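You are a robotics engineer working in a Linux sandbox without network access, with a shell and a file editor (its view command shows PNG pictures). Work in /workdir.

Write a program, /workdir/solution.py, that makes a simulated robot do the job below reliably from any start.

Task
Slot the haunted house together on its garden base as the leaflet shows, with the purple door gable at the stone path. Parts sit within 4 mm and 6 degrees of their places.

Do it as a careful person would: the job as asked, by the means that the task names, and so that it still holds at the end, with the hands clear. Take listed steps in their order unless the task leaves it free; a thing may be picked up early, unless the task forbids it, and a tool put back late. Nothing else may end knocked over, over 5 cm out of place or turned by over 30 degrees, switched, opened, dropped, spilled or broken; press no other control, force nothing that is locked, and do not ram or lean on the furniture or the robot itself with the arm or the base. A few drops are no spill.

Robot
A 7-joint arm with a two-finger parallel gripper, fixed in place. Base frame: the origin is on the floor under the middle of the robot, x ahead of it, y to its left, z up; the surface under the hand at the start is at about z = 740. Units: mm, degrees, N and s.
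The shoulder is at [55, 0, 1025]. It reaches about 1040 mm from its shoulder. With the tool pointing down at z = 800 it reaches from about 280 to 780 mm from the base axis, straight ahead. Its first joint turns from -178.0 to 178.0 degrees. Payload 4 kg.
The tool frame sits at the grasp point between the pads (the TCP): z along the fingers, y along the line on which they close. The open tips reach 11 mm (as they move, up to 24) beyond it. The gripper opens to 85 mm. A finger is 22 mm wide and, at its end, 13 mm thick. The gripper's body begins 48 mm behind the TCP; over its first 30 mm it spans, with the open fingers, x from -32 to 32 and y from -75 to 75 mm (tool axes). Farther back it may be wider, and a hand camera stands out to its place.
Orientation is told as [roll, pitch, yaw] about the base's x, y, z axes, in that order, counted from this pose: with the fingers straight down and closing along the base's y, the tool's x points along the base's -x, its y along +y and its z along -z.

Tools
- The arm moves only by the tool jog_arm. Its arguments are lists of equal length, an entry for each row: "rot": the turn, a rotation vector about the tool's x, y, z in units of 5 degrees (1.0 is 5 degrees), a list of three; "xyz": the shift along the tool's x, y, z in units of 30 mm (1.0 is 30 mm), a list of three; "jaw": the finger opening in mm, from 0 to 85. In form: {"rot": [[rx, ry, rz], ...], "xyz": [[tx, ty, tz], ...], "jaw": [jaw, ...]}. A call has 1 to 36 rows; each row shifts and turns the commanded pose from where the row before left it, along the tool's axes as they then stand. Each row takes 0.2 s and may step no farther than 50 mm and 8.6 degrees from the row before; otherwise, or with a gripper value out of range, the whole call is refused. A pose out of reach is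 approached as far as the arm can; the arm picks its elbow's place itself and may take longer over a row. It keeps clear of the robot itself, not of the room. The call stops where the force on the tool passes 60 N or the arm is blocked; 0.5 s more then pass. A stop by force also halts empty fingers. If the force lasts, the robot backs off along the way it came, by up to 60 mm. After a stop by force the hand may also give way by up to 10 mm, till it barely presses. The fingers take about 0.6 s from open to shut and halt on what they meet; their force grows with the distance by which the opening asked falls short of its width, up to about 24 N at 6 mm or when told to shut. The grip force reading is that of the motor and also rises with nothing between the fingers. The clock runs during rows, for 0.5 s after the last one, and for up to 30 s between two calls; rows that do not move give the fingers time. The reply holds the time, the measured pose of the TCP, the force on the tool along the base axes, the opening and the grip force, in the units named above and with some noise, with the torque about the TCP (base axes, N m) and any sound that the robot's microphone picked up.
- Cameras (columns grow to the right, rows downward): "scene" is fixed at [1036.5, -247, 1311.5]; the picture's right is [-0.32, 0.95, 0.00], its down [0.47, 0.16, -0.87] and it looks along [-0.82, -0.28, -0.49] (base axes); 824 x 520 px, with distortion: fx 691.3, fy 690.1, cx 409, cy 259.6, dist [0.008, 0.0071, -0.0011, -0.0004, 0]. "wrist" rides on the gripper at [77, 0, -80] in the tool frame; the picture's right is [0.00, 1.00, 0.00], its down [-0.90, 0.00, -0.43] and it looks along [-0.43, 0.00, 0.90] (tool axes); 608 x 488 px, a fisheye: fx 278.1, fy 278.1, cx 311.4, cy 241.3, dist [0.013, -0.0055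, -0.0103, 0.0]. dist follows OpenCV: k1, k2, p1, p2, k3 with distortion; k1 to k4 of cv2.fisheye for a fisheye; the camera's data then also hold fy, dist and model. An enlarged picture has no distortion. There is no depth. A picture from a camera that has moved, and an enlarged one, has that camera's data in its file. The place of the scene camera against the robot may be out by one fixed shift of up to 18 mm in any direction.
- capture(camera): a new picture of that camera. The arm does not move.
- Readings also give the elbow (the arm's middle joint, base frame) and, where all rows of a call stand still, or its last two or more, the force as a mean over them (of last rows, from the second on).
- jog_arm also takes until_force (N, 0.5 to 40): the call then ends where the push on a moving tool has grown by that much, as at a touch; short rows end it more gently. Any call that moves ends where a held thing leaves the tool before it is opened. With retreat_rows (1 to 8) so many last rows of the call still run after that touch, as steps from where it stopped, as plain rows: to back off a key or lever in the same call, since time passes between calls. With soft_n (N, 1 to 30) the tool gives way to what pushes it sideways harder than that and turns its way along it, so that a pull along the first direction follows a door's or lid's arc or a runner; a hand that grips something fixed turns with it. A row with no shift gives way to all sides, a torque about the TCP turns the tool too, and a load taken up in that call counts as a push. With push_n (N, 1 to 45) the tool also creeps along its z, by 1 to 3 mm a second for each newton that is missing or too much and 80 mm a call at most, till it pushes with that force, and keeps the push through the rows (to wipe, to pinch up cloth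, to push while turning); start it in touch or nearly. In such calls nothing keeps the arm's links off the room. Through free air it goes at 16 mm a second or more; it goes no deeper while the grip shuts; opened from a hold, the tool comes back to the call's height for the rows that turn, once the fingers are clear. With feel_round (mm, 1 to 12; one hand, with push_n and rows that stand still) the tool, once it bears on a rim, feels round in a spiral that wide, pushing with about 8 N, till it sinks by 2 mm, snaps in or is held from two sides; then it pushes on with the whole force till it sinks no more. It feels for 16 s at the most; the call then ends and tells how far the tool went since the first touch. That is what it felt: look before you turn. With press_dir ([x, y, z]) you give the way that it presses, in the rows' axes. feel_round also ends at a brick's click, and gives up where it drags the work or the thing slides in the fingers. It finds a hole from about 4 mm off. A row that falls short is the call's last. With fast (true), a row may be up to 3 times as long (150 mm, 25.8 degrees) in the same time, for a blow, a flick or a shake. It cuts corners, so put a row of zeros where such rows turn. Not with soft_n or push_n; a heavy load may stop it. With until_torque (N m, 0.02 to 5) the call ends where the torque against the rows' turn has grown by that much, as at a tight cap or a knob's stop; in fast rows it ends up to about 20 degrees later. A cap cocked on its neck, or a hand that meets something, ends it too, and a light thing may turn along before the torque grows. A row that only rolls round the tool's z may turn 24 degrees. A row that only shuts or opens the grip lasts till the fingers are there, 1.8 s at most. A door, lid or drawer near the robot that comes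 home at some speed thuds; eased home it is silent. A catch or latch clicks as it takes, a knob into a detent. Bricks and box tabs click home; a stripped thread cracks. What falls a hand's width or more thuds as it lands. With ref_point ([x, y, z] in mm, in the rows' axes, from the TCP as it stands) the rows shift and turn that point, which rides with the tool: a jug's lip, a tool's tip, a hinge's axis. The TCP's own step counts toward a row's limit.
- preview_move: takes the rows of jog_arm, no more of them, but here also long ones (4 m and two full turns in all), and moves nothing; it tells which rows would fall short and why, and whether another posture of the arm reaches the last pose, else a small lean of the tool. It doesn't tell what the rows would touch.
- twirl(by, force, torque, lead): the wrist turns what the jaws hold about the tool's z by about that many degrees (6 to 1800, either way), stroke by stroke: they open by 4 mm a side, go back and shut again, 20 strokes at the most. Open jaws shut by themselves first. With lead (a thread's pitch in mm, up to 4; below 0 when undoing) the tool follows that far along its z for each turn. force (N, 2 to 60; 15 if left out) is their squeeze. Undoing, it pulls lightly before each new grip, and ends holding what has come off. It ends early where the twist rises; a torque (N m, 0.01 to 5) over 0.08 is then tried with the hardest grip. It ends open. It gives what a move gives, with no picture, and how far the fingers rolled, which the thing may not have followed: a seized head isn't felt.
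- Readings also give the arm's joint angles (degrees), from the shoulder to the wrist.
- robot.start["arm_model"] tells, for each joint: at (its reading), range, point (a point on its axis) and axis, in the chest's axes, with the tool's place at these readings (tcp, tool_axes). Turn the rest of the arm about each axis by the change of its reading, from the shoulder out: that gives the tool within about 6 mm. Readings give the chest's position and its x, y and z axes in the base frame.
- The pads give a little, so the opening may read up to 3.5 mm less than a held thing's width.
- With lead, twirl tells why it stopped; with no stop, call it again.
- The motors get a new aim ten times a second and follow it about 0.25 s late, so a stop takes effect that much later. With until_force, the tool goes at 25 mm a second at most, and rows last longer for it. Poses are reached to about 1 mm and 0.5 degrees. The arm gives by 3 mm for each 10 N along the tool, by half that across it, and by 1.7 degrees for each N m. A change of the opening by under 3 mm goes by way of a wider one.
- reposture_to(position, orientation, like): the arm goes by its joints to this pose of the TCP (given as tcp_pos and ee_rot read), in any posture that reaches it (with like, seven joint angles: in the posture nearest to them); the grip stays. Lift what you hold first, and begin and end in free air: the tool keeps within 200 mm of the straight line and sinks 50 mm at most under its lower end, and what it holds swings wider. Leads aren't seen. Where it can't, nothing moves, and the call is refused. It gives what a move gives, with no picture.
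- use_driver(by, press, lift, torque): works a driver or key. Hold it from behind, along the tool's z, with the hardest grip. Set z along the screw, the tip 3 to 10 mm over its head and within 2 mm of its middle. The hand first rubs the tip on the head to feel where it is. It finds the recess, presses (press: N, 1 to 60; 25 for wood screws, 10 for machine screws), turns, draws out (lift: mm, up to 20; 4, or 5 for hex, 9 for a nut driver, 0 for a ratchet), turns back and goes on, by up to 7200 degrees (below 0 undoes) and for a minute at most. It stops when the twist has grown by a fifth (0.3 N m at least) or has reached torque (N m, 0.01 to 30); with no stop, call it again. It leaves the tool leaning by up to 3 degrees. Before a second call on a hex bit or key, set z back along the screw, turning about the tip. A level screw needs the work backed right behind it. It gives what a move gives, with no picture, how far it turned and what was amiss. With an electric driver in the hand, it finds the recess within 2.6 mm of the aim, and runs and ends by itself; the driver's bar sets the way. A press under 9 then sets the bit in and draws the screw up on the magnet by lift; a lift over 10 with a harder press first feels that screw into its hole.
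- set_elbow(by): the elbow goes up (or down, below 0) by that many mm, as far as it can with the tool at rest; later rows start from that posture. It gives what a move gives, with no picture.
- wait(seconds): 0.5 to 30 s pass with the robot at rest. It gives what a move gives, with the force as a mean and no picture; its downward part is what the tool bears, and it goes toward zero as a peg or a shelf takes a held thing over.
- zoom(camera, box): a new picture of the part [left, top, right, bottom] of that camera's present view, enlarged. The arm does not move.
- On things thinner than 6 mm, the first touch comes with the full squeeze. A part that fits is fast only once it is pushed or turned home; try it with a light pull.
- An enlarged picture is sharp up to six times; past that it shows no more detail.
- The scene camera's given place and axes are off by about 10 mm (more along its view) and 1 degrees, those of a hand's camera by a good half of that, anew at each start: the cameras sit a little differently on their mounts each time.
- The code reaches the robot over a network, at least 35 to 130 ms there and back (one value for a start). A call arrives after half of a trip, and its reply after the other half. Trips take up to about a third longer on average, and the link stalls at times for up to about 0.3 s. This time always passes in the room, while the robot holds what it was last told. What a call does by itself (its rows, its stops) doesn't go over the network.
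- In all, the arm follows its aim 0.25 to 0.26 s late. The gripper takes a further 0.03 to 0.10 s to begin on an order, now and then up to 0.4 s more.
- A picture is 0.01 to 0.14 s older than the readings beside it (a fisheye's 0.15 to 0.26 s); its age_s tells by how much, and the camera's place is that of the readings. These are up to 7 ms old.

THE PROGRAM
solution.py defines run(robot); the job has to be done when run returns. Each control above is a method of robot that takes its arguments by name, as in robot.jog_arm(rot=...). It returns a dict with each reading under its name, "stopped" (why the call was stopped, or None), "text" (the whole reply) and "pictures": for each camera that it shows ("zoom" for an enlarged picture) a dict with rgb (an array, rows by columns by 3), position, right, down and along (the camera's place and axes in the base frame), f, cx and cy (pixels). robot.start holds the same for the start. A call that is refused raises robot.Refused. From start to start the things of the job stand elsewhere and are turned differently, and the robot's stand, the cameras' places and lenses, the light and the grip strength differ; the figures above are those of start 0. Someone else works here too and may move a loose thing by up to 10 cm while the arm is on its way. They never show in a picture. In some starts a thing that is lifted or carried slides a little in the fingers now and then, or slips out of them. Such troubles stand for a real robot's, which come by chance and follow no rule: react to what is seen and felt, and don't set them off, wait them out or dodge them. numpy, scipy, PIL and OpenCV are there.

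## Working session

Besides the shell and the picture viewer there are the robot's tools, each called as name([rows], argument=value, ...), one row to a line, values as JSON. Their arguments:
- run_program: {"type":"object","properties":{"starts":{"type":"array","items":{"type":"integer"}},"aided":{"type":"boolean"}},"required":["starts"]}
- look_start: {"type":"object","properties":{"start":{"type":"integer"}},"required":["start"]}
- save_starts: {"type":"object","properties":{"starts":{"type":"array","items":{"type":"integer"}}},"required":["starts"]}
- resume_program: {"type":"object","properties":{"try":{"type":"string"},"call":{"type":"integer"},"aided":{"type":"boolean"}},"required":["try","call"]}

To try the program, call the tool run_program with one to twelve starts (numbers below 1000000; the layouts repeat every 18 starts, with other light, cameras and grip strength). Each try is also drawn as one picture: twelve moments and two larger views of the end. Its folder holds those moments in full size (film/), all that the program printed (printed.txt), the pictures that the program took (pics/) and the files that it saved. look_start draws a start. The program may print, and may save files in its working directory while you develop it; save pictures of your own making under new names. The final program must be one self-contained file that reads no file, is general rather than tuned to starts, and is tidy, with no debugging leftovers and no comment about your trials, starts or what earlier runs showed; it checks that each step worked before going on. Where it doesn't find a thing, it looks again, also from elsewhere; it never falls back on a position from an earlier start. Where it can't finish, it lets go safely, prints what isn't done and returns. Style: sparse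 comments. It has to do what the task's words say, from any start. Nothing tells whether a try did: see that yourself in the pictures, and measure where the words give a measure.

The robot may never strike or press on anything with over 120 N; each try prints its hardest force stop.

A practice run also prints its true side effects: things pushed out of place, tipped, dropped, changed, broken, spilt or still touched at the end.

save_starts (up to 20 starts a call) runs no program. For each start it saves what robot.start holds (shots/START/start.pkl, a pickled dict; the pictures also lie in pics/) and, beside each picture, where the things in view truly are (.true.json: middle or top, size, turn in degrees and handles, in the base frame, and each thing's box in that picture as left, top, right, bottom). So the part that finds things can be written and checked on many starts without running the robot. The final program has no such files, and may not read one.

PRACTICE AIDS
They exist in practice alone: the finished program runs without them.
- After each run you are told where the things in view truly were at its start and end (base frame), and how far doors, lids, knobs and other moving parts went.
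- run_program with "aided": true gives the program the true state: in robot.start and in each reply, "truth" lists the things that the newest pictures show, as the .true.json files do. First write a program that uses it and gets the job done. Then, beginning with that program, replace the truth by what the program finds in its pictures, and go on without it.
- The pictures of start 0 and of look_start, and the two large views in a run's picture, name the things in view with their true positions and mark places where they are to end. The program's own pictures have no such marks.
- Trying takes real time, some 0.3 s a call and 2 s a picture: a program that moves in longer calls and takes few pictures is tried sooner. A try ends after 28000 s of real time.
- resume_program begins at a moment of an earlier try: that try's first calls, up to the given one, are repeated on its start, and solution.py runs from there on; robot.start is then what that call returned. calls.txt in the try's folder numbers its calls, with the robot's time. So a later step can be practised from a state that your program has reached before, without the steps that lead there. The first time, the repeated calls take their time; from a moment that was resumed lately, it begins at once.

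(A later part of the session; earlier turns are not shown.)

```bash
cd /workdir; ls; ls dev; wc -l dev/vision.py dev/arm.py dev/job.py dev/tail.py dev/final_v2.py; cat dev/mk.py; cat dev/tail.py; ls runs | tail -5
```

```text
__pycache__
dev
pics
runs
shots
solution.py
start0
arm.py
arm_v10.py
arm_v7.py
arm_v8.py
arm_v9.py
b1.py
b2.py
c1.py
c2.py
cases.pkl
cases.py
chk.py
crop.py
dbg.py
drops.py
ev.py
exp_drag.py
final_v1.py
final_v2.py
fit1.py
fit2.py
fit3.py
h1.py
h2.py
hb.py
hc.py
head.py
hs.npy
job.py
job_v10.py
job_v3.py
job_v4.py
job_v5.py
job_v7.py
job_v8.py
job_v9.py
k1.py
k2.py
k3.py
k4.py
k5.py
k6.py
k7.py
lib.py
llr.py
m.png
m2.png
mk.py
mont.py
off.py
off_v2.py
r1.py
r2.py
r_bare_tree.png
r_door_gable.png
r_ghost.png
r_house_side.png
r_window_gable.png
reach.py
show.py
slip.py
survey.py
sv0.png
sv1.png
t1.py
t10.py
t11.py
t12.py
t13.py
t14.py
t15.py
t16.py
t17.py
t18.py
t19.py
t2.py
t20.py
t21.py
t22.py
t23.py
t24.py
t25.py
t26.py
t27.py
t28.py
t29.py
t3.py
t30.py
t31.py
t32.py
t4.py
t5.py
t6.py
t7.py
t8.py
t9.py
tail.py
task.py
task_v1.py
task_v2.py
tints.py
tints2.py
v1.py
v2.py
var_e200.py
var_e90.py
vision.py
vision_v10.py
vision_v2.py
vision_v3.py
vision_v4.py
vision_v5.py
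vision_v6.py
vision_v7.py
vision_v8.py
vision_v9.py
why.py
wv0.png
wv1.png
x.npy
   634 dev/vision.py
   189 dev/arm.py
   801 dev/job.py
   189 dev/tail.py
  1550 dev/final_v2.py
  3363 total
#!/usr/bin/env python3
"""mk.py final | mk.py "dict(...)" [run call]"""
import sys,glob,pickle,zlib,base64,py_compile
src='\n\n'.join(open(f'/workdir/dev/{f}.py').read().strip()+'\n' for f in ('vision','arm','job'))
a=sys.argv[1:]
if a and a[0]=='final': src=''.join(l for l in src.splitlines(True) if '#DEBUG' not in l)
else:
    opt=eval(a[0]) if a else {}
    if len(a)>1:
        d=a[1] if '/' in a[1] else sorted(glob.glob(f'/workdir/runs/{a[1]}*'),key=len)[0]; L={e['n']:e for e in pickle.load(open(d+'/log.pkl','rb'))}
        n=int(a[2]); opt.update(n=n,state=base64.b64encode(zlib.compress(L[n+1]['state'])).decode())
    src+=open('/workdir/dev/tail.py').read().replace('OPTIONS',repr(opt))
open('/workdir/solution.py','w').write(src); py_compile.compile('/workdir/solution.py',doraise=True)


# ======== debugging only
import base64, pickle, time, traceback, zlib
np.set_printoptions(suppress=True, linewidth=200)
_LOG, _TXT, _JOB = [], [], []
_OPT = dict(OPTIONS)


def _pack(j):
    index = lambda t: 'arm' if t is j.arm else things.index(t) if t is not None else None
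    things = j.world + [p for p in j.parts if p not in j.world]
    place = lambda p: p and (index(p.stand), p.local, p.depth, p.stage)
    return dict(mount=j.wrist.mount, cast=j.wrist.cast, T=j.arm.T, opening=j.arm.now['opening'],
                arm={k: v for k, v in j.arm.__dict__.items() if k not in ('robot', 'now')},
                whole={k: v for k, v in j.whole.picture.items() if k != 'rgb'}, shape=j.whole.rgb.shape,
                things=[(t.kind, t.local, index(t.parent), t in j.world, (index(t.rack), t.slot, t.stage, t.fallen, t.misses) if isinstance(t, Part) else None) for t in things],
                table=j.table, back=j.back, clearing=j.clearing, lost=index(j.lost), held=index(j.held), grasp=j.grasp and tuple(j.grasp), origin=place(j.origin), first_hold=j.first_hold)


def _unpack(s, robot):
    j = Job.__new__(Job)
    j.robot, j.wrist, j.arm = robot, Camera(), Arm.__new__(Arm)
    j.arm.__dict__.update(s['arm'], robot=robot, now=robot.start)
    j.wrist.mount, j.wrist.cast, j.chance = s['mount'], s['cast'], np.random.default_rng(0)
    j.whole = View(dict(s['whole'], rgb=np.zeros(s['shape'])), j.wrist)
    things = [Part(k, l) if extra else Thing(k, l) for k, l, _, _, extra in s['things']]
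    get = lambda i: j.arm if i == 'arm' else things[i] if i is not None else None
    place = lambda p: p and Place(get(p[0]), *p[1:])
    for t, (_, _, parent, _, extra) in zip(things, s['things']):
        t.parent = get(parent)
        if extra:
            t.rack, t.slot, t.stage, t.fallen, t.misses = get(extra[0]), *(list(extra[1:]) + [0])[:4]
            t.misses = t.misses if isinstance(t.misses, int) else 0
            t.stage = min(t.stage, LOOSE)
    j.world, j.parts = [t for t, r in zip(things, s['things']) if r[3]], [t for t in things if isinstance(t, Part)]
    j.base, j.table, j.back, j.lost, j.held = things[0], s['table'], s['back'], get(s['lost']), get(s['held'])
    j.clearing = s.get('clearing')
    j.grasp, j.origin, j.first_hold = s['grasp'] and Grasp(*s['grasp']), place(s['origin']), s['first_hold']
    for k, v in _OPT.get('attrs', {}).items():
        setattr(j, k, v)
    return j


class _Spy:
    def __init__(self, robot):
        self._r, self.start, self.Refused, self.n, self.last = robot, robot.start, robot.Refused, _OPT.get('n', 0), robot.start

    def __getattr__(self, name):
        def call(**kw):
            state = pickle.dumps(_pack(_JOB[-1]))
            r = getattr(self._r, name)(**kw)
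            self.n += 1
            if 'tcp_pos' in r:
                self.last = r
            if r.get('stopped') and 'as much as was asked' not in r['stopped']:
                print('    !!', r['stopped'])
            for line in r['text'].split('\n'):
                if any(w in line for w in ('sound', 'heard', 'micro', 'thud', 'click')):
                    print('    !!', self.n, line[:250])
            _LOG.append(dict(state=state, n=self.n, name=name, kw=kw, last={k: v for k, v in self.last.items() if k not in ('pictures', 'text', 'truth')}, text=r['text'],
                             truth=r.get('truth'), jpg=[cv2.imencode('.jpg', p['rgb'][..., ::-1], [cv2.IMWRITE_JPEG_QUALITY, 93, cv2.IMWRITE_JPEG_SAMPLING_FACTOR, cv2.IMWRITE_JPEG_SAMPLING_FACTOR_444])[1] for p in r.get('pictures', {}).values()], pic={c: {k: v for k, v in p.items() if k != 'rgb'} for c, p in r.get('pictures', {}).items()}))
            return r
        return call


_NAMES = {'tree': 'bare tree', 'side': 'house side', 'roof': 'house roof'}


def hook(job, p):
    truth = _LOG[-1]['truth'] if _LOG else None
    mid = carry(p.T, p.middle)
    ts = [t for t in truth or [] if t['name'] == _NAMES.get(p.kind, p.kind)]
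    if ts:
        t = min(ts, key=lambda t: norm(mid - t['centre']))
        d = (mid - job.arm.offset - t['centre']) @ p.T[:3, :3]
        tilt = np.degrees(np.arccos(min(1, p.T[2, 2])))
        print('     truth: est-true', d.round(1), 'tilt est/true', round(tilt, 1), t['tilt'], '<<<<<' if norm(d) > 2.2 or abs(tilt - t['tilt']) > 1.6 else '')


_print = print
_spy = None


def print(*a):
    line = f'[{_spy.n if _spy else 0} {_spy.last.get("t", 0) if _spy else 0:.0f}s] ' + ' '.join(str(x) for x in a)
    _TXT.append(line)
    if _OPT.get('loud') or str(a[0]).startswith(('Setback', 'Setting', 'Stopped', 'Not in', 'The house', 'DROP')):
        _print(line)


def _sabotage(job):
    """Practice drops: lets go of a part at a chosen point."""
    drops = _OPT.get('drops')
    if not drops:
        return
    key = tuple(np.round(job.base.T[:2, 3]))
    rng = np.random.default_rng(int(abs(job.wrist.mount[0, 3]) * 1e4) + _OPT.get('seed', 0))
    kinds = [drops[rng.integers(len(drops))]] if _OPT.get('one') else list(drops)
    for kind in _OPT.get('skip', []):
        STEPS.remove(kind)
    if _OPT.get('one') == 'only':
        STEPS[:] = {'window gable': STEPS[:1], 'door gable': STEPS[:2], 'side': STEPS[:4], 'roof': STEPS[:5]}.get(kinds[0], kinds)
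    insert = job.insert

    def dropping(place):
        part, arm = job.held, job.arm
        if part.kind in kinds and place.stage == SEATED:
            kinds.remove(part.kind)
            a, b = arm.aim, place.stand.T @ place.local @ inv(part.local)
            legs = [(a, job.over(a)), (job.over(a), job.over(b)), (job.over(b), raised(b, place.depth + 12))]
            leg, t = _OPT.get('leg', rng.choice(3, p=(.25, .6, .15))), _OPT.get('t', rng.uniform(0.1, 0.9))
            for p, q in legs[:leg]:
                arm.travel(q)
            p, q = legs[leg]
            out = np.r_[(q[:2, 3] - arm.shoulder[:2]) / norm(q[:2, 3] - arm.shoulder[:2]), 0] * _OPT.get('out', 0)
            path = [arm.drawn_in(P) for P in arm.path(arm.aim, pose(out) @ q @ pose(turn=rng.normal(0, 2.5, 3)), 40)]
            k = int(t * len(path))
            rows = arm.rows(path[:k + 3])
            rows['jaw'][k:] = [12.0 + job.grasp.width] * len(rows['jaw'][k:])
            arm.now, arm.aim, arm.jaw = job.robot.jog_arm(**rows), path[:k + 3][-1], 12 + job.grasp.width
            print('DROP', part.kind, leg, round(t, 2), carry(part.T, (0, 0, 0)).round())
            arm.jog([arm.aim] * 3)
            arm.grip(0)
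            job.check_grip()
        return insert(place)
    job.insert = dropping

    count = {}

    def skipping(name):
        f = getattr(job, name)

        def g(part):
            try:
                count[id(part)] = count.get(id(part), 0) + 1
                if count[id(part)] > 13:
                    raise Stuck('debug cap')
                return f(part)
            except Stuck as trouble:
                kind = part.kind
                gone = {'window gable': [kind, 'side', 'roof'], 'door gable': [kind, 'side', 'roof'], 'side': [kind, 'roof']}.get(kind, [kind])
                STEPS[:] = [k for k in STEPS if k not in gone]
                job.lost = None
                print('DROP gave up', kind)
                raise Trouble(str(trouble))
        setattr(job, name, g)
    skipping('locate'), skipping('drag')


_init, _survey = Job.__init__, Job.survey


def _new_init(self, robot):
    _JOB.append(self)
    if 'state' in _OPT:
        self.__dict__.update(_unpack(pickle.loads(zlib.decompress(base64.b64decode(_OPT['state']))), robot).__dict__)
        self.arm.aim = self.arm.T
    else:
        _init(self, robot)


def _new_survey(self):
    if 'state' not in _OPT:
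        _survey(self)
    if 'steps' in _OPT:
        STEPS[:] = _OPT['steps']
    globals().update(_OPT.get('globals', {}))
    _sabotage(self)


Job.__init__, Job.survey = _new_init, _new_survey
_run = run


def run(robot):
    global _spy
    _spy = _Spy(robot)
    t = time.time()
    try:
        _run(_spy)
    except Exception:
        print('Stopped', traceback.format_exc())
    finally:
        for k in range(0, len(_LOG), 300):
            pickle.dump([(e['n'], e.pop('jpg')) for e in _LOG[k:k + 300]], open(f'jpg{k // 300}.pkl', 'wb'))
        pickle.dump(_LOG, open('log.pkl', 'wb'))
        open('dbg.txt', 'w').write('\n'.join(_TXT) + '\n')
        _print('real', round(time.time() - t), 'cpu', round(time.process_time()))
031_start234
031_start236
031_start238
031_start241
031_start243
```

```bash
cd /workdir; sed -n 1,520p dev/job.py
```

```text
# ---------------------------------------------------------------- grasps and places

Grasp = namedtuple('Grasp', 'tool width opening way')
Place = namedtuple('Place', 'stand local depth stage')
FACES, EDGES, SCOOP = range(3)
SEATED, RACKED, LOOSE = range(3)
COST = SCORE = itemgetter(0)

STEPS = ['window gable', 'door gable', 'side', 'side', 'roof', 'ghost', 'tree']
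RACKS = [[('window gable', 75, 0), ('tree', 0, 0), ('side', -75, -11.5)],
         [('door gable', 75, 0), ('side', 0, -11.5), ('ghost', -75, 0)]]
HOUSE = flat(-28, 18, 0)
SEATS = {**{kind: [flat(x, y, 0)] for kind, (x, y, _) in SLOTS.items()},
         'roof': [HOUSE @ flat(0, 0, 55.9, yaw) for yaw in (0, 180)],
         'side': [HOUSE @ flat(x, 0, 0, yaw) for x in (-42, 42) for yaw in (90, -90)]}
SEAT_DEPTH = {'side': 80, 'roof': 8}
SLOT_DEPTH = 11.5
# Where the fingertips may reach to on a part's faces, and the point of the tool's z about which it leans.
GABLE_TIPS = [(0, 69, 6), (0, 107, 20), (22, 78, 25), (-22, 78, 25)]
TIPS = {'window gable': GABLE_TIPS, 'door gable': GABLE_TIPS, 'side': [(0, 41, 9), (0, 57, 20), (30, 50, 25), (-30, 50, 25)],
        'roof': [(0, 69, 0)], 'ghost': [(0, 18, 6), (0, 41, 20)], 'tree': [(0, 37, 6), (0, 74, 20)]}
# Where a plate has edges for both pads: the middle, the way across, the width, and a shift for leaning fingers.
GABLE_SPANS = [(53.5, 35.4, 0, 70.7, -6.5), (-53.5, 35.4, 0, 70.7, 6.5), (0, -13.5, 90, 40, 7), (0, 83.2, 90, 79.4, -8)]
SPANS = {'window gable': GABLE_SPANS, 'door gable': GABLE_SPANS,
         'side': [(x, 35, 0, 70, -x / 10) for x in (0, 22, -22, 52, -52)],
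         'ghost': [(0, 22, 0, 66.9, 0), (0, 8, 90, 34, -6), (0, 47, 90, 29.5, -6), (0, -13.5, 90, 22, 7)],
         'tree': [(0, 25, 90, 13.5, 0), (0, -13.5, 90, 22, 7)]}
EDGE_LEANS = (0, 28, -28, 44, -44)
SCOOP_SLOPE, SCOOP_RUN, OVERHANG = 40, 4, 21
FREE_SPOTS = {'base': [(0, 15), (30, -10), (60, -10), (85, -10), (10, -55), (-60, -55), (60, 62)],
              'rack': [(x, y) for x in (-35, 0, 35) for y in (-50, -37, 37, 50)]}


def grasps(part, way):
    """The holds of one sort: to set a part in, to lay a fallen one down better, or to scoop up a lying plate."""
    if way == FACES:
        width, most = 20 if part.kind == 'roof' else 4, 56 if part.fallen else 32
        return [Grasp(flat(x, 0, z + 25, yaw) @ DOWN @ pose((0, 0, pivot), (0, lean, 0)) @ pose((0, 0, -pivot)),
                      width, width + (20 if part.stage == LOOSE else 28), way)
                for x, z, pivot in TIPS[part.kind][:None if part.stage == LOOSE else 1]
                for yaw in range(0, 360, 90 if part.kind == 'roof' else 180) for lean in range(-most, most + 1, 4)]
    if way == EDGES and part.kind == 'roof':
        return [Grasp(flat(0, 0, 89, yaw) @ DOWN @ pose(turn=(0, lean, 0)) @ pose((0, 0, 7 - tip_of(40))), 20, 40, way)
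                for lean in range(64, 112, 4) for yaw in (0, 180)]
    if way == EDGES:
        holds = []
        for lean, (x, z, across, width, shift), face, yaw in product(EDGE_LEANS, SPANS.get(part.kind, []), (0, 180), (0, 180)):
            side, opening = np.sign(lean), min(width + 11, 85)
            spot = flat(x, 0, z) @ UPRIGHT @ flat(0, 0, 0, across) @ pose((shift * abs(side), 0, 0), (face, 0, 0))
            holds.append(Grasp(spot @ flat(0, 0, 0, yaw) @ pose((lean / 10 - 4.4 * side, 0, 2), (0, lean, 0))
                               @ pose((11 * side, 0, -tip_of(opening))), width, opening, way))
        return holds
    return [Grasp(flat(0, 0, part.corners[:, 2].max() - depth + 25, yaw) @ DOWN, 4, 22, way)
            for depth in (20, 14, 9.5) for yaw in (0, 180) if part.kind != 'roof']


def fingertips(frame, step):
    """Poses of the shut hand with its tips on the origin of a level frame."""
    return [frame @ flat(0, 0, abs(lean) / 5.5, yaw) @ DOWN @ pose(turn=(0, lean, 0)) @ pose((0, 0, -tip_of(0)))
            for yaw in range(0, 360, step) for lean in range(-36, 37, 12)]


def propped(part, T, share=1.0):
    """A lying plate's pose when it has been tipped about its foot, by this share of the way to the scoop's slope."""
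    up = np.sign(T[2, 1])
    foot = np.array([0, -2 * up, part.corners[:, 2].min()])
    angle = share * (SCOOP_SLOPE - np.degrees(np.arcsin(T[2, 2])))
    return T @ pose(foot, (-up * angle, 0, 0)) @ pose(-foot)


def scooping(part, T, grasp, share):
    """The tool's pose, at its final slope, with the end of the lying plate between the pads."""
    end, final = (0, -2 * np.sign(T[2, 1]), part.corners[:, 2].max()), propped(part, T)
    return pose(carry(propped(part, T, share), end) - carry(final, end)) @ final @ grasp.tool


def way_in(part, T, grasp):
    """Where the open hand comes down on a part at T."""
    if grasp.way != SCOOP:
        return T @ grasp.tool
    under = propped(part, T)[:3, 1] * np.sign(T[2, 1]) * (grasp.opening - grasp.width) / 2
    return pose(under + SCOOP_RUN * T[:3, 2]) @ scooping(part, T, grasp, 0)


def shortfall(part, place):
    """How far a part's lowest point is from where a place would have it, in the stand's axes."""
    foot = foot_of(part, place)
    return carry(inv(place.stand.T) @ part.T, foot) - carry(place.local, foot)


def foot_of(part, place):
    heights = carry(place.local, part.corners)[:, 2]
    return part.corners[heights < heights.min() + 1].mean(0)


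class Part(Thing):
    def __init__(self, kind, local, rack=None):
        super().__init__(kind, local, rack)
        self.rack, self.slot, self.stage, self.fallen = rack, local, RACKED, False
        self.misses = self.laid = 0

    def sits_in(self, place, within=3):
        there = carry(place.stand.T @ place.local, self.corners)
        return norm(there - carry(self.T, self.corners)).max() < within


# ---------------------------------------------------------------- the job

LEVEL = [15, 15, 0, 0, 0, 10]
TRACE = []  #DEBUG


class Job:
    def __init__(self, robot):
        self.robot, self.arm, self.wrist = robot, Arm(robot), Camera()
        self.whole = View(robot.start['pictures']['wrist'], self.wrist)
        self.world, self.parts, self.table = [], [], 740.0
        self.base = self.back = self.clearing = self.lost = None
        self.chance = np.random.default_rng(0)
        self.held = self.grasp = self.origin = self.first_hold = None

    # -- looking

    def picture(self, points=None):
        """A wrist picture: the whole view, or enlarged round these points."""
        blockers = hand_shape(self.arm.T, self.arm.now['opening'])
        if points is None:
            return View(self.robot.capture(camera='wrist')['pictures']['wrist'], self.wrist, blockers)
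        size = self.whole.size
        uv = self.whole.project(points, self.arm.T @ self.arm.lens @ self.wrist.mount)
        low, high = np.clip([uv.min(0), uv.max(0)], size / 2 - 190, size / 2 + 190)
        half = max((high - low).max() / 2 + 8, 50)
        middle = np.clip((low + high) / 2, half, size - half)
        box = [int(v) for v in (*(middle - half), *(middle + half))]
        return View(self.robot.zoom(camera='wrist', box=box)['pictures']['zoom'], self.wrist, blockers)

    def close_up(self, thing, margin=10):
        points = np.vstack([carry(t.T, t.corners) for t in family(thing, self.world)])
        return self.picture(np.vstack([points + margin * d for d in np.r_[np.eye(3)[:2], -np.eye(3)[:2]]]))

    def overlook(self, centre, out, aside, twist, lean=0, height=205):
        """Takes the hand to a viewpoint, given along and across the line from the shoulder to centre."""
        ray = flat(*centre[:2], self.table + THICK, bearing(centre[:2] - self.arm.shoulder[:2]))
        self.arm.travel(self.over(ray @ flat(out, aside, height, twist) @ DOWN @ pose(turn=(0, lean, 0)), REACH - 30))

    def place_by_colour(self, thing, views, centre, radius, turn=180, cell=4.0):
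        """Shifts and turns a thing over the table to where its colours match best. Returns the score."""
        hinge, rows = thing.hinge, []
        for member in family(thing, self.world):
            some = patches(member.kind)
            if member is not thing:
                some = some[(some[:, 3] >= 0) & (some[:, 2] > 12)]
            rows.append(np.c_[carry(inv(hinge) @ member.T, some[:, :3]), some[:, 3]])
        found, score = search(views, np.vstack(rows), centre, hinge[2, 3], radius, turn, cell)
        thing.local = found @ inv(hinge) @ thing.T
        return score

    def refine(self, thing, views, spreads):
        for spread in spreads:
            vote(views, thing, self.world, spread)
        return fit(views, thing, self.world, LEVEL, [2, 1.5, 1, 1])

    def find(self, thing, views, centre, radius, turn):
        """Searches the views for a thing that has kept its height and tilt."""
        before = thing.T
        score, share = self.place_by_colour(thing, views, centre, radius, turn), self.refine(thing, views, (14, 5))
        print(f'find {thing.kind} {score:.2f} {share:.2f}', vector_of(thing.T).round(1))  #DEBUG
        if score < 0.2 or share < 0.45:
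            thing.local = before
        return thing.local is not before

    def seek(self, thing, radius, turn):
        """Looks for a thing from several viewpoints round its last known place."""
        centre = thing.T[:3, 3]
        for out, aside in [(-0.4, 0), (-0.3, 0.5), (-0.3, -0.5), (-0.8, 0), (0, 0.9), (0, -0.9)]:
            self.overlook(centre, out * radius, aside * radius, np.clip(self.arm.twist(self.arm.T), -90, 90), height=240)
            if self.find(thing, [self.picture()], centre, radius, turn):
                return
        raise Trouble(f'the {thing.kind} was not found')

    def relocate(self, thing):
        """Measures a thing on the table again. Returns whether it was seen from here, about where it was expected."""
        before = thing.T
        share = self.refine(thing, [self.close_up(thing)], (5,))
        print(f'  relocate {thing.kind} {share:.2f}', vector_of(inv(before) @ thing.T).round(2))  #DEBUG
        if share > 0.5:
            return True
        thing.local = before
        if not self.find(thing, [self.picture()], before[:2, 3], 140, 84):
            self.seek(thing, 180, 84)
            return False
        return alike(before, thing.T)

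    def reconcile(self, wide, close):
        """Measures the base from each viewpoint alone, and shifts the camera on the hand till they agree."""
        base, first, places = self.base, self.base.local, []
        for far, near in zip(wide, close):
            base.local = first
            self.place_by_colour(base, [far], first[:2, 3], 60, 6)
            fit([near], base, self.world, [10, 10, 15, 0, 0, 5], [12, 8, 4, 2])
            places.append(base.T[:3, 3])
        A = np.vstack([np.c_[-view.T[:3, :3], np.eye(3)] for view in close] + [np.c_[0.1 * np.eye(3), np.zeros((3, 3))]])
        x = np.linalg.lstsq(A, np.concatenate(places + [np.zeros(3)]), rcond=None)[0]
        self.wrist.mount, base.local = pose(x[:3]), flat(*x[3:], bearing(first[:, 0]))

    def calibrate(self):
        """Looks at the base from five viewpoints, to measure it and the camera's place on the hand together."""
        arm, base = self.arm, self.base
        centre, wide, close, tools = base.T[:3, 3], [], [], []
        stations = [(-110, 110, 100), (-85, 80, 0, 0, 180), (-40, 0, 0, 22), (-85, -80, 0, 0, 180), (-110, -110, -100)]
        for station in stations[::1 if arm.twist(arm.T) > 0 else -1]:
            self.overlook(centre, *station)
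            wide.append(self.picture())
            if not close:
                self.place_by_colour(base, wide, centre, 200)
            close.append(self.close_up(base, 20))
            tools.append(arm.T)
        arm.align(tools, [v.given for v in close])
        self.place_by_colour(base, wide, centre, 200)
        lawn = carry(base.T, [row[:3] for row in patches('base') if row[3] == COLOUR['green']])
        self.wrist.cast = np.median([tint(v.sample(v.project(lawn))) for v in wide], (0, 1)) - TINTS[COLOUR['green'], 0]
        self.reconcile(wide, close)
        share = fit(close, base, self.world, [20, 20, 15, 0, 0, 10], [12, 8, 4, 2, 1, 1], with_mount=True)
        print('calib', round(share, 2), vector_of(base.T).round(2), vector_of(self.wrist.mount).round(2), arm.offset.round(2), self.wrist.cast.round(2))  #DEBUG
        if share > 0.72:
            return wide
        self.wrist.mount, self.wrist.cast = np.eye(4), 0
        base.local = flat(*base.T[:2, 3], centre[2], bearing(base.T[:, 0]))
        return None

    def survey(self):
        """Finds the base, both racks with their parts, and the roof."""
        arm, scene = self.arm, View(self.robot.start['pictures']['scene'], Camera())
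        base = self.base = Thing('base', flat(0, 0, self.table + THICK))
        self.world.append(base)
        self.place_by_colour(base, [scene], arm.shoulder, 850, cell=8)
        arm.straighten()
        views = self.calibrate()
        for radius in (200, 500, 500):
            if not views:
                centre, views = base.T[:3, 3], []
                for aside in (-0.5, 0, 0.5):
                    self.overlook(centre, -150, aside * radius, 0, height=280)
                    views.append(self.picture())
                self.place_by_colour(base, views, centre, radius)
                views = self.calibrate()
        if not views:
            raise Trouble('the garden base was not found')
        self.table, centre = base.T[2, 3] - THICK, base.T[:3, 3]
        racks = [Thing('rack', pose(centre)) for _ in RACKS]
        groups = [[rack] + [Part(kind, flat(0, y, z), rack) for kind, y, z in load] for rack, load in zip(racks, RACKS)]
        for group in groups + [[Part('roof', flat(*centre[:2], self.table))]]:
            self.world += group
            if not self.find(group[0], views, centre, 450, 180):
                self.seek(group[0], 450, 180)
        self.parts = [thing for thing in self.world if isinstance(thing, Part)]
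        # The racks flank the base and the leaflet stands behind it.
        self.back = flat(*centre[:2], self.table, bearing(racks[0].T[:3, 3] - racks[1].T[:3, 3]))
        if carry(inv(self.back), arm.shoulder)[1] > 0:
            self.back = self.back @ flat(0, 0, 0, 180)
        self.clearing = (inv(self.back) @ self.parts[-1].T)[:3, 3]

    def circle(self, centre, width):
        """Takes the hand to one viewpoint after another round a spot."""
        room = norm(centre[:2] - self.arm.shoulder[:2]) - 280
        for back, aside, lean in ((0.7 * width, width, 10), (1.5 * width, 0, 30), (0.7 * width, -width, 10), (20, 0, 0)):
            yield self.overlook(centre, -min(back, room), aside, 0, np.clip((room - back) / 4.5, 0, lean))

    def sightings(self, part, views, centre, radius):
        """The poses at which these views may show a part, the likeliest first."""
        rest = [thing for thing in self.world if thing is not part]
        known, fits, decoys, best = [thing for thing in rest if isinstance(thing, Part)], [], [], 0
< truncated lines 273-293 >
... 0.5:
                    stand.local = before
            for part.local in self.sightings(part, views, centre, radius)[:2]:
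                self.world.append(part)
                if self.inspect(part):
                    self.lost = None
                    return
                self.world.remove(part)
        raise Stuck(f'the {part.kind} was not found again')

    def inspect(self, part):
        """Measures a loose part closely from all sides. Returns whether it is really there."""
        def match():
            return [fit(close, part, self.world, [s] * 3 + [2 * s] * 3, [s / 1.5, s / 3, 1, 1]) for s in (20, 12, 6, 3)][-1]

        centre = np.r_[part.hinge[:2, 3], self.table - 2]
        wide, close = zip(*[(self.picture(), self.close_up(part, 15)) for _ in self.circle(centre, 120)])
        share = match()
        if share < 0.6:
            first = share, part.local
            others = [(match(), part.local) for part.local in self.sightings(part, wide, centre, 100)[:3]]
            share, part.local = max([first] + others, key=SCORE)
        print(f'inspect {part.kind} {share:.2f}', vector_of(part.hinge)[:3].round(1), part.T[:3, 1:3].T.round(2).tolist())  #DEBUG
        hook(self, part)  #DEBUG
        if share < 0.5:
            return False
        part.stage, part.fallen = LOOSE, True
        for place in self.places(part):
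            if part.sits_in(place):
                part.parent, part.local, part.stage = place.stand, place.local, place.stage
                break
        return True

    # -- planning

    def relief(self, *skip):
        return Relief([thing for thing in self.world if thing not in skip], self.base.T[:3, 3], self.table)

    def room_for(self, T, opening, relief):
        """Whether the hand can come down to T."""
        return all(relief.gaps(carry(lifted(T, height), hand_points(opening))).min() > 0 for height in (2, 25, 50, 80))

    def strain(self, T):
        """A cost that grows with the tool's tilt, towards the limits of the arm, and towards the leaflet."""
        stretch, twist, tilt = self.arm.stretch(T), abs(self.arm.twist(T)), tilt_of(T)
        _, behind, height = carry(inv(self.back) @ T, (0, 0, -self.arm.hand))
        return (1.5 * max(stretch - REACH + 25, 0) + 10 * max(stretch - REACH, 0) + 50 * (stretch > REACH)
                + 2 * max(330 - stretch, 0) + 0.05 * twist + 2 * max(twist - 140, 0) + 100 * max(twist - 170, 0)
                + 10 * max(self.arm.bend(T) - 110, 0) + 0.5 * tilt + 3 * max(tilt - 50, 0)
                + (tilt > 25) * max(behind - 80 - 0.4 * height, 0))

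    def takes(self, part, T, way, relief):
        """The grasps of one sort that suit a part at T, with their costs."""
        if way == SCOOP and (abs(T[2, 0]) > 0.14 or not -0.05 < T[2, 2] < 0.6):
            return
        for k, grasp in enumerate(grasps(part, way)):
            take = way_in(part, T, grasp)
            if tilt_of(take) > 60 or part.stage == LOOSE and self.arm.stretch(take) > REACH:
                continue
            later = [scooping(part, T, grasp, share) for share in (0.3, 1) if way == SCOOP]
            if all(self.room_for(P, grasp.opening, relief) for P in [take] + later):
                cost = self.strain(lifted(take, 20)) + self.chance.uniform(0, 25 * part.misses)
                if way == SCOOP:
                    cost += 0.1 * norm(carry(inv(self.back) @ take, (0, 0, -100))[:2])
                yield cost + k * (0.05 if way == FACES else 1) * (part.stage == LOOSE), grasp

    def places(self, part):
        """The slots in which a part can stand: its seats that are still free, and its place in the rack."""
        taken = [p.local[:3, 3] for p in self.parts if p.kind == part.kind and p.stage == SEATED and p is not part]
        flips = [flat(0, 0, 0, yaw) for yaw in ((0, 180) if part.fallen else (0,))]
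        return ([Place(self.base, seat @ flip, SEAT_DEPTH.get(part.kind, SLOT_DEPTH), SEATED)
                 for seat in SEATS[part.kind] for flip in flips if all(norm(seat[:3, 3] - p) > 20 for p in taken)]
                + [Place(part.rack, part.slot @ flip, SLOT_DEPTH, RACKED) for flip in flips if part.rack])

    def ledges(self, part, way, relief):
        """Places where a plate can lie with its top end over an edge and be taken in this way, with their costs."""
        lying = pose((0, OVERHANG, 2), (-90, 0, 0)) @ flat(0, 0, -part.corners[:, 2].max(), 180 * (part.T[2, 1] < 0)) @ flat(0, 0, 0, 180)
        foot = part.corners[(part.corners[:, 2] < part.corners[:, 2].min() + 1) & (abs(part.corners[:, 0]) < 35)]
        step = 12 if way == SCOOP else 30
        for stand, side in product([thing for thing in self.world if thing.kind in FREE_SPOTS], range(4)):
            along, out = stand.corners.max(0)[[side % 2, 1 - side % 2]]
            for x, yaw in product(np.linspace(8 - along, along - 8, int(2 * along / step)), step * np.arange(-3, 4)):
                place = Place(stand, flat(0, 0, 0, 90 * side) @ flat(x, out, 0, yaw) @ lying, 0, LOOSE)
                there = stand.T @ place.local
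                if (abs(yaw) < 40 and relief.gaps(carry(there, 1.04 * foot)).max() < 5
                        and relief.gaps(carry(there, 1.04 * part.skin)).min() > -1):
                    costs = [cost for cost, _ in self.takes(part, there, way, relief)]
                    if costs:
                        yield min(costs) + 0.3 * abs(yaw), place

    def perches(self, roof, relief):
        """Places where the roof can be set on one eave, so as to rock back onto both, with their costs."""
        side, spots = -np.sign(roof.T[2, 0]), sorted(product(range(-60, 61, 20), range(0, 41, 20), [0]), key=norm)
        for yaw in range(0, 360, 20):
            levels = (self.back @ flat(*(self.clearing + spot), yaw) for spot in spots)
            level = next((T for T in levels if relief.gaps(carry(T, roof.skin * (1.2, 1.2, 0))).min() > -1), None)
            for slope in (20, 30, 40) if level is not None else ():
                tipped = pose((62 * side, 0, 0), (0, slope * side, 0)) @ pose((-62 * side, 0, 0))
                yield slope, Place(self.base, inv(self.base.T) @ level @ tipped, 0, LOOSE)

    def arch(self, a, b, part, hold, opening, relief):
        """How far above the line from a to b the hand and its load have to pass."""
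        points = np.vstack([hand_points(opening), carry(hold, part.skin[::3])])
        return 12 - min(relief.gaps(carry(T, points)).min() for T in self.arm.path(a, b, 10, eased=False))

    def lays(self, part, way, relief):
        """The holds and places by which a fallen part can be got ready to be taken in this way."""
        takes = sorted(self.takes(part, part.T, EDGES, relief), key=COST)[:24]
        places = self.perches(part, relief) if part.kind == 'roof' else self.ledges(part, way, relief)
        for later, place in sorted(places, key=COST)[:60] if takes else []:
            for cost, grasp in takes:
                take, give = part.T @ grasp.tool, place.stand.T @ place.local @ grasp.tool
                if (tilt_of(give) < 50 and self.arm.stretch(give) < REACH and not alike(take, give)
                        and self.room_for(give, grasp.opening, relief)):
                    height = self.arch(take, give, part, inv(grasp.tool), grasp.opening, relief)
                    yield cost + later + self.strain(give) + 0.5 * height + 0.1 * norm((give - take)[:3, 3]), grasp, place

    def moves(self, part):
        """The grasps and places by which a part can be brought on, the easiest first."""
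        relief, options, onward = self.relief(part), [], []
        takes = [take for way in (FACES, SCOOP) for take in self.takes(part, part.T, way, relief)]
        for place, (cost, grasp) in product(self.places(part), takes):
            give = place.stand.T @ place.local @ grasp.tool
            if place.stage < part.stage and tilt_of(give) < 58 and self.room_for(give, grasp.opening, relief):
                onward.append(self.strain(raised(give, place.depth + 12)) + 40 * place.stage)
                if part.kind == 'roof':
                    cost += 2 * tilt_of(give) + 25 * abs(grasp.tool[0, 1])
                options.append((cost + onward[-1], grasp, place))
        if part.stage == LOOSE and part.laid < 8:
            for way, toll in ((SCOOP, 60), (EDGES, 220)):
                toll += min(onward, default=0) + 80 * part.laid
                options += [(cost + toll, grasp, place) for cost, grasp, place in self.lays(part, way, relief)]
        return sorted(options, key=COST)

    def shoves(self, part, heading, relief):
        """Poses of the shut fingers on the ground just behind a part, with their costs."""
        frame = flat(*carry(part.T, part.skin).mean(0)[:2], 0, heading)
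        skin = carry(inv(frame) @ part.T, part.skin)
        rear = skin[abs(skin[:, 1]) < 12]
        rear = rear[rear[:, 0] < rear[:, 0].min() + 4]
        spot = frame @ pose((rear[:, 0].min() - 19, 0, 0))
        ground = -relief.gaps(carry(spot, list(product((-12, 0, 12), (-12, 0, 12), [0])))).min()
        return [(0.3 * self.strain(raised(T, 20)) + tilt_of(T), T, 2) for T in fingertips(raised(spot, ground), 90)
                if ground < min(rear[:, 2].max() - 2.5, self.table + THICK + 2) and self.room_for(T, 0, relief)]

    def drags(self, part):
        """Poses and presses of the shut fingers, and shifts that take a part towards open ground, with their costs."""
        def usable(T):
            return self.arm.stretch(T) < REACH and self.room_for(T, 0, relief)

        relief, whole, skin = self.relief(part), self.relief(), carry(part.T, part.skin)
        middle, downhill, tools = skin.mean(0), part.T[:3, 1] * np.sign(part.T[2, 1]), []
        for point in [middle] + [(middle + end) / 2 for end in skin[[*skin.argmin(0), *skin.argmax(0)]]]:
            spot = skin[(skin[:, 2] - 3 * norm((skin - point)[:, :2])).argmax()]
            grade = min(30 + 400 * norm(part.T[2, ::2]), 150)
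            tools += [(0.3 * self.strain(raised(T, 20)) + 0.5 * norm((spot - middle)[:2]) + grade, T, 6)
                      for T in fingertips(pose(spot), 30) if usable(T)]
        around = np.array([carry(flat(0, 0, 0, yaw), (r, 0, 0)) for yaw in range(0, 360, 5) for r in range(20, 90, 10)])
        for heading in range(0, 360, 15):
            open_for, fitting = 0, sorted(tools + self.shoves(part, heading, whole), key=COST)
            for length in range(10, 100, 10):
                shift = carry(flat(0, 0, 0, heading), (length, 0, 0))
                bumps = np.mean(relief.gaps(skin + shift) < -3)
                fitting = list(dropwhile(lambda tool: not usable(pose(shift) @ tool[1]), fitting))
                if bumps > 0.04 or not fitting or open_for > 1:
                    break
                ways = any(any(self.takes(part, pose(shift) @ part.T, way, relief)) for way in (EDGES, SCOOP, FACES))
                open_for = (open_for + 1) * ways
                crowd = (middle[2] - skin[:, 2].min() - relief.gaps(middle + shift + around)).clip(0, 40).mean()
                stretch = self.arm.stretch(pose(middle + shift) @ DOWN)
                brink = max(self.clearing[1] - carry(inv(self.back), middle + shift)[1], 0)
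                yield (fitting[0][0] + 1000 * bumps + 10 * crowd - 150 * open_for + abs(length - 35) - 50 * downhill @ shift / length
                       + max(stretch - REACH + 30, 340 - stretch, 0) + 0.1 * norm(middle + shift - self.base.T[:3, 3])
                       + 8 * brink + self.chance.uniform(0, 25 * part.misses)), *fitting[0][1:], shift

    def plan(self, kind):
        """The part of this kind to handle next, with how to hold it and where to put it, if there is a way."""
        waiting = [p for p in self.parts if p.kind == kind and p.stage != SEATED]
        waiting, options = [p for p in waiting if p.stage == max(q.stage for q in waiting)], []
        for part in waiting:
            for cost, grasp, place in self.moves(part)[:15]:
                take, give = way_in(part, part.T, grasp), place.stand.T @ place.local @ grasp.tool
                if not part.fallen or self.arm.can_pass([self.over(take), self.arm.drawn_in(take, REACH), self.over(take),
                                                         self.over(give), self.arm.drawn_in(give, REACH)]):
                    options.append((cost, part, grasp, place))
                    print(f'plan {kind} cost {cost:.0f} stage {part.stage}>{place.stage} on {place.stand.kind} way {grasp.way} {grasp.width} at', grasp.tool[::2, 3].round(), 'tilt', round(tilt_of(take)), round(tilt_of(give)), 'stretch', round(self.arm.stretch(take)), round(self.arm.stretch(give)), 'twist', round(self.arm.twist(take)), round(self.arm.twist(give)))  #DEBUG
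                    break
        return min(options, key=COST)[1:] if options else (waiting[0], None, None)

    def over(self, T, limit=REACH - 8):
        """T, or the pose above it at which the hand and its load clear everything on the way there."""
        top = max([self.table + THICK + 122] + [carry(t.T, t.corners)[:, 2].max() for t in self.world if t is not self.held])
        points = np.array([(x, 0, z) for x, z in ((-11, 30), (11, 30), (95, -70))], float)
        if self.held:
            points = np.vstack([points, carry(self.held.local, self.held.corners)])
        hang = max(-(points @ P[2, :3]).min() for P in self.arm.path(self.arm.aim, T, 200, eased=False))
        return self.arm.drawn_in(raised(T, max(0, top + hang + 14 - T[2, 3])), limit)

    # -- handling

    def approach(self, stand, local, rise):
        """Comes down to rise above a tool pose that is given on a stand. False if the stand has been moved."""
        arm, before = self.arm, stand.T
        arm.travel(self.over(lifted(stand.T @ local, rise)))
        if isinstance(stand, Part) and stand.stage == LOOSE:
            return True
        if not self.relocate(stand):
            if not alike(before, stand.T):
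                return False
            arm.travel(self.over(lifted(stand.T @ local, rise)))
        goal = arm.drawn_in(lifted(stand.T @ local, rise), REACH)
        if arm.aim[2, 3] - goal[2, 3] < 8:
            return True
        if arm.creep(goal, 5):
            arm.move(raised(arm.aim, 15), 8)
        return self.relocate(stand)

    def draw_near(self, stand, T):
        """If the tool pose T on a stand is out of reach, slides the stand closer under the fingertips."""
        arm = self.arm
        if arm.stretch(T) <= REACH or stand.kind not in FREE_SPOTS:
            return False
        shift = arm.drawn_in(T, REACH - 6)[:3, 3] - T[:3, 3]
        spots = [spot for x, y in FREE_SPOTS[stand.kind] for spot in fingertips(flat(x, y, 0), 90)]
        spots.sort(key=lambda s: self.strain(raised(stand.T @ s, 30)) + 0.3 * norm(s[:2, 3]))
        relief = self.relief(stand)
        spot = next((s for s in spots if self.room_for(stand.T @ s, 20, relief)), None)
        if spot is None or arm.stretch(stand.T @ spot) > REACH:
```

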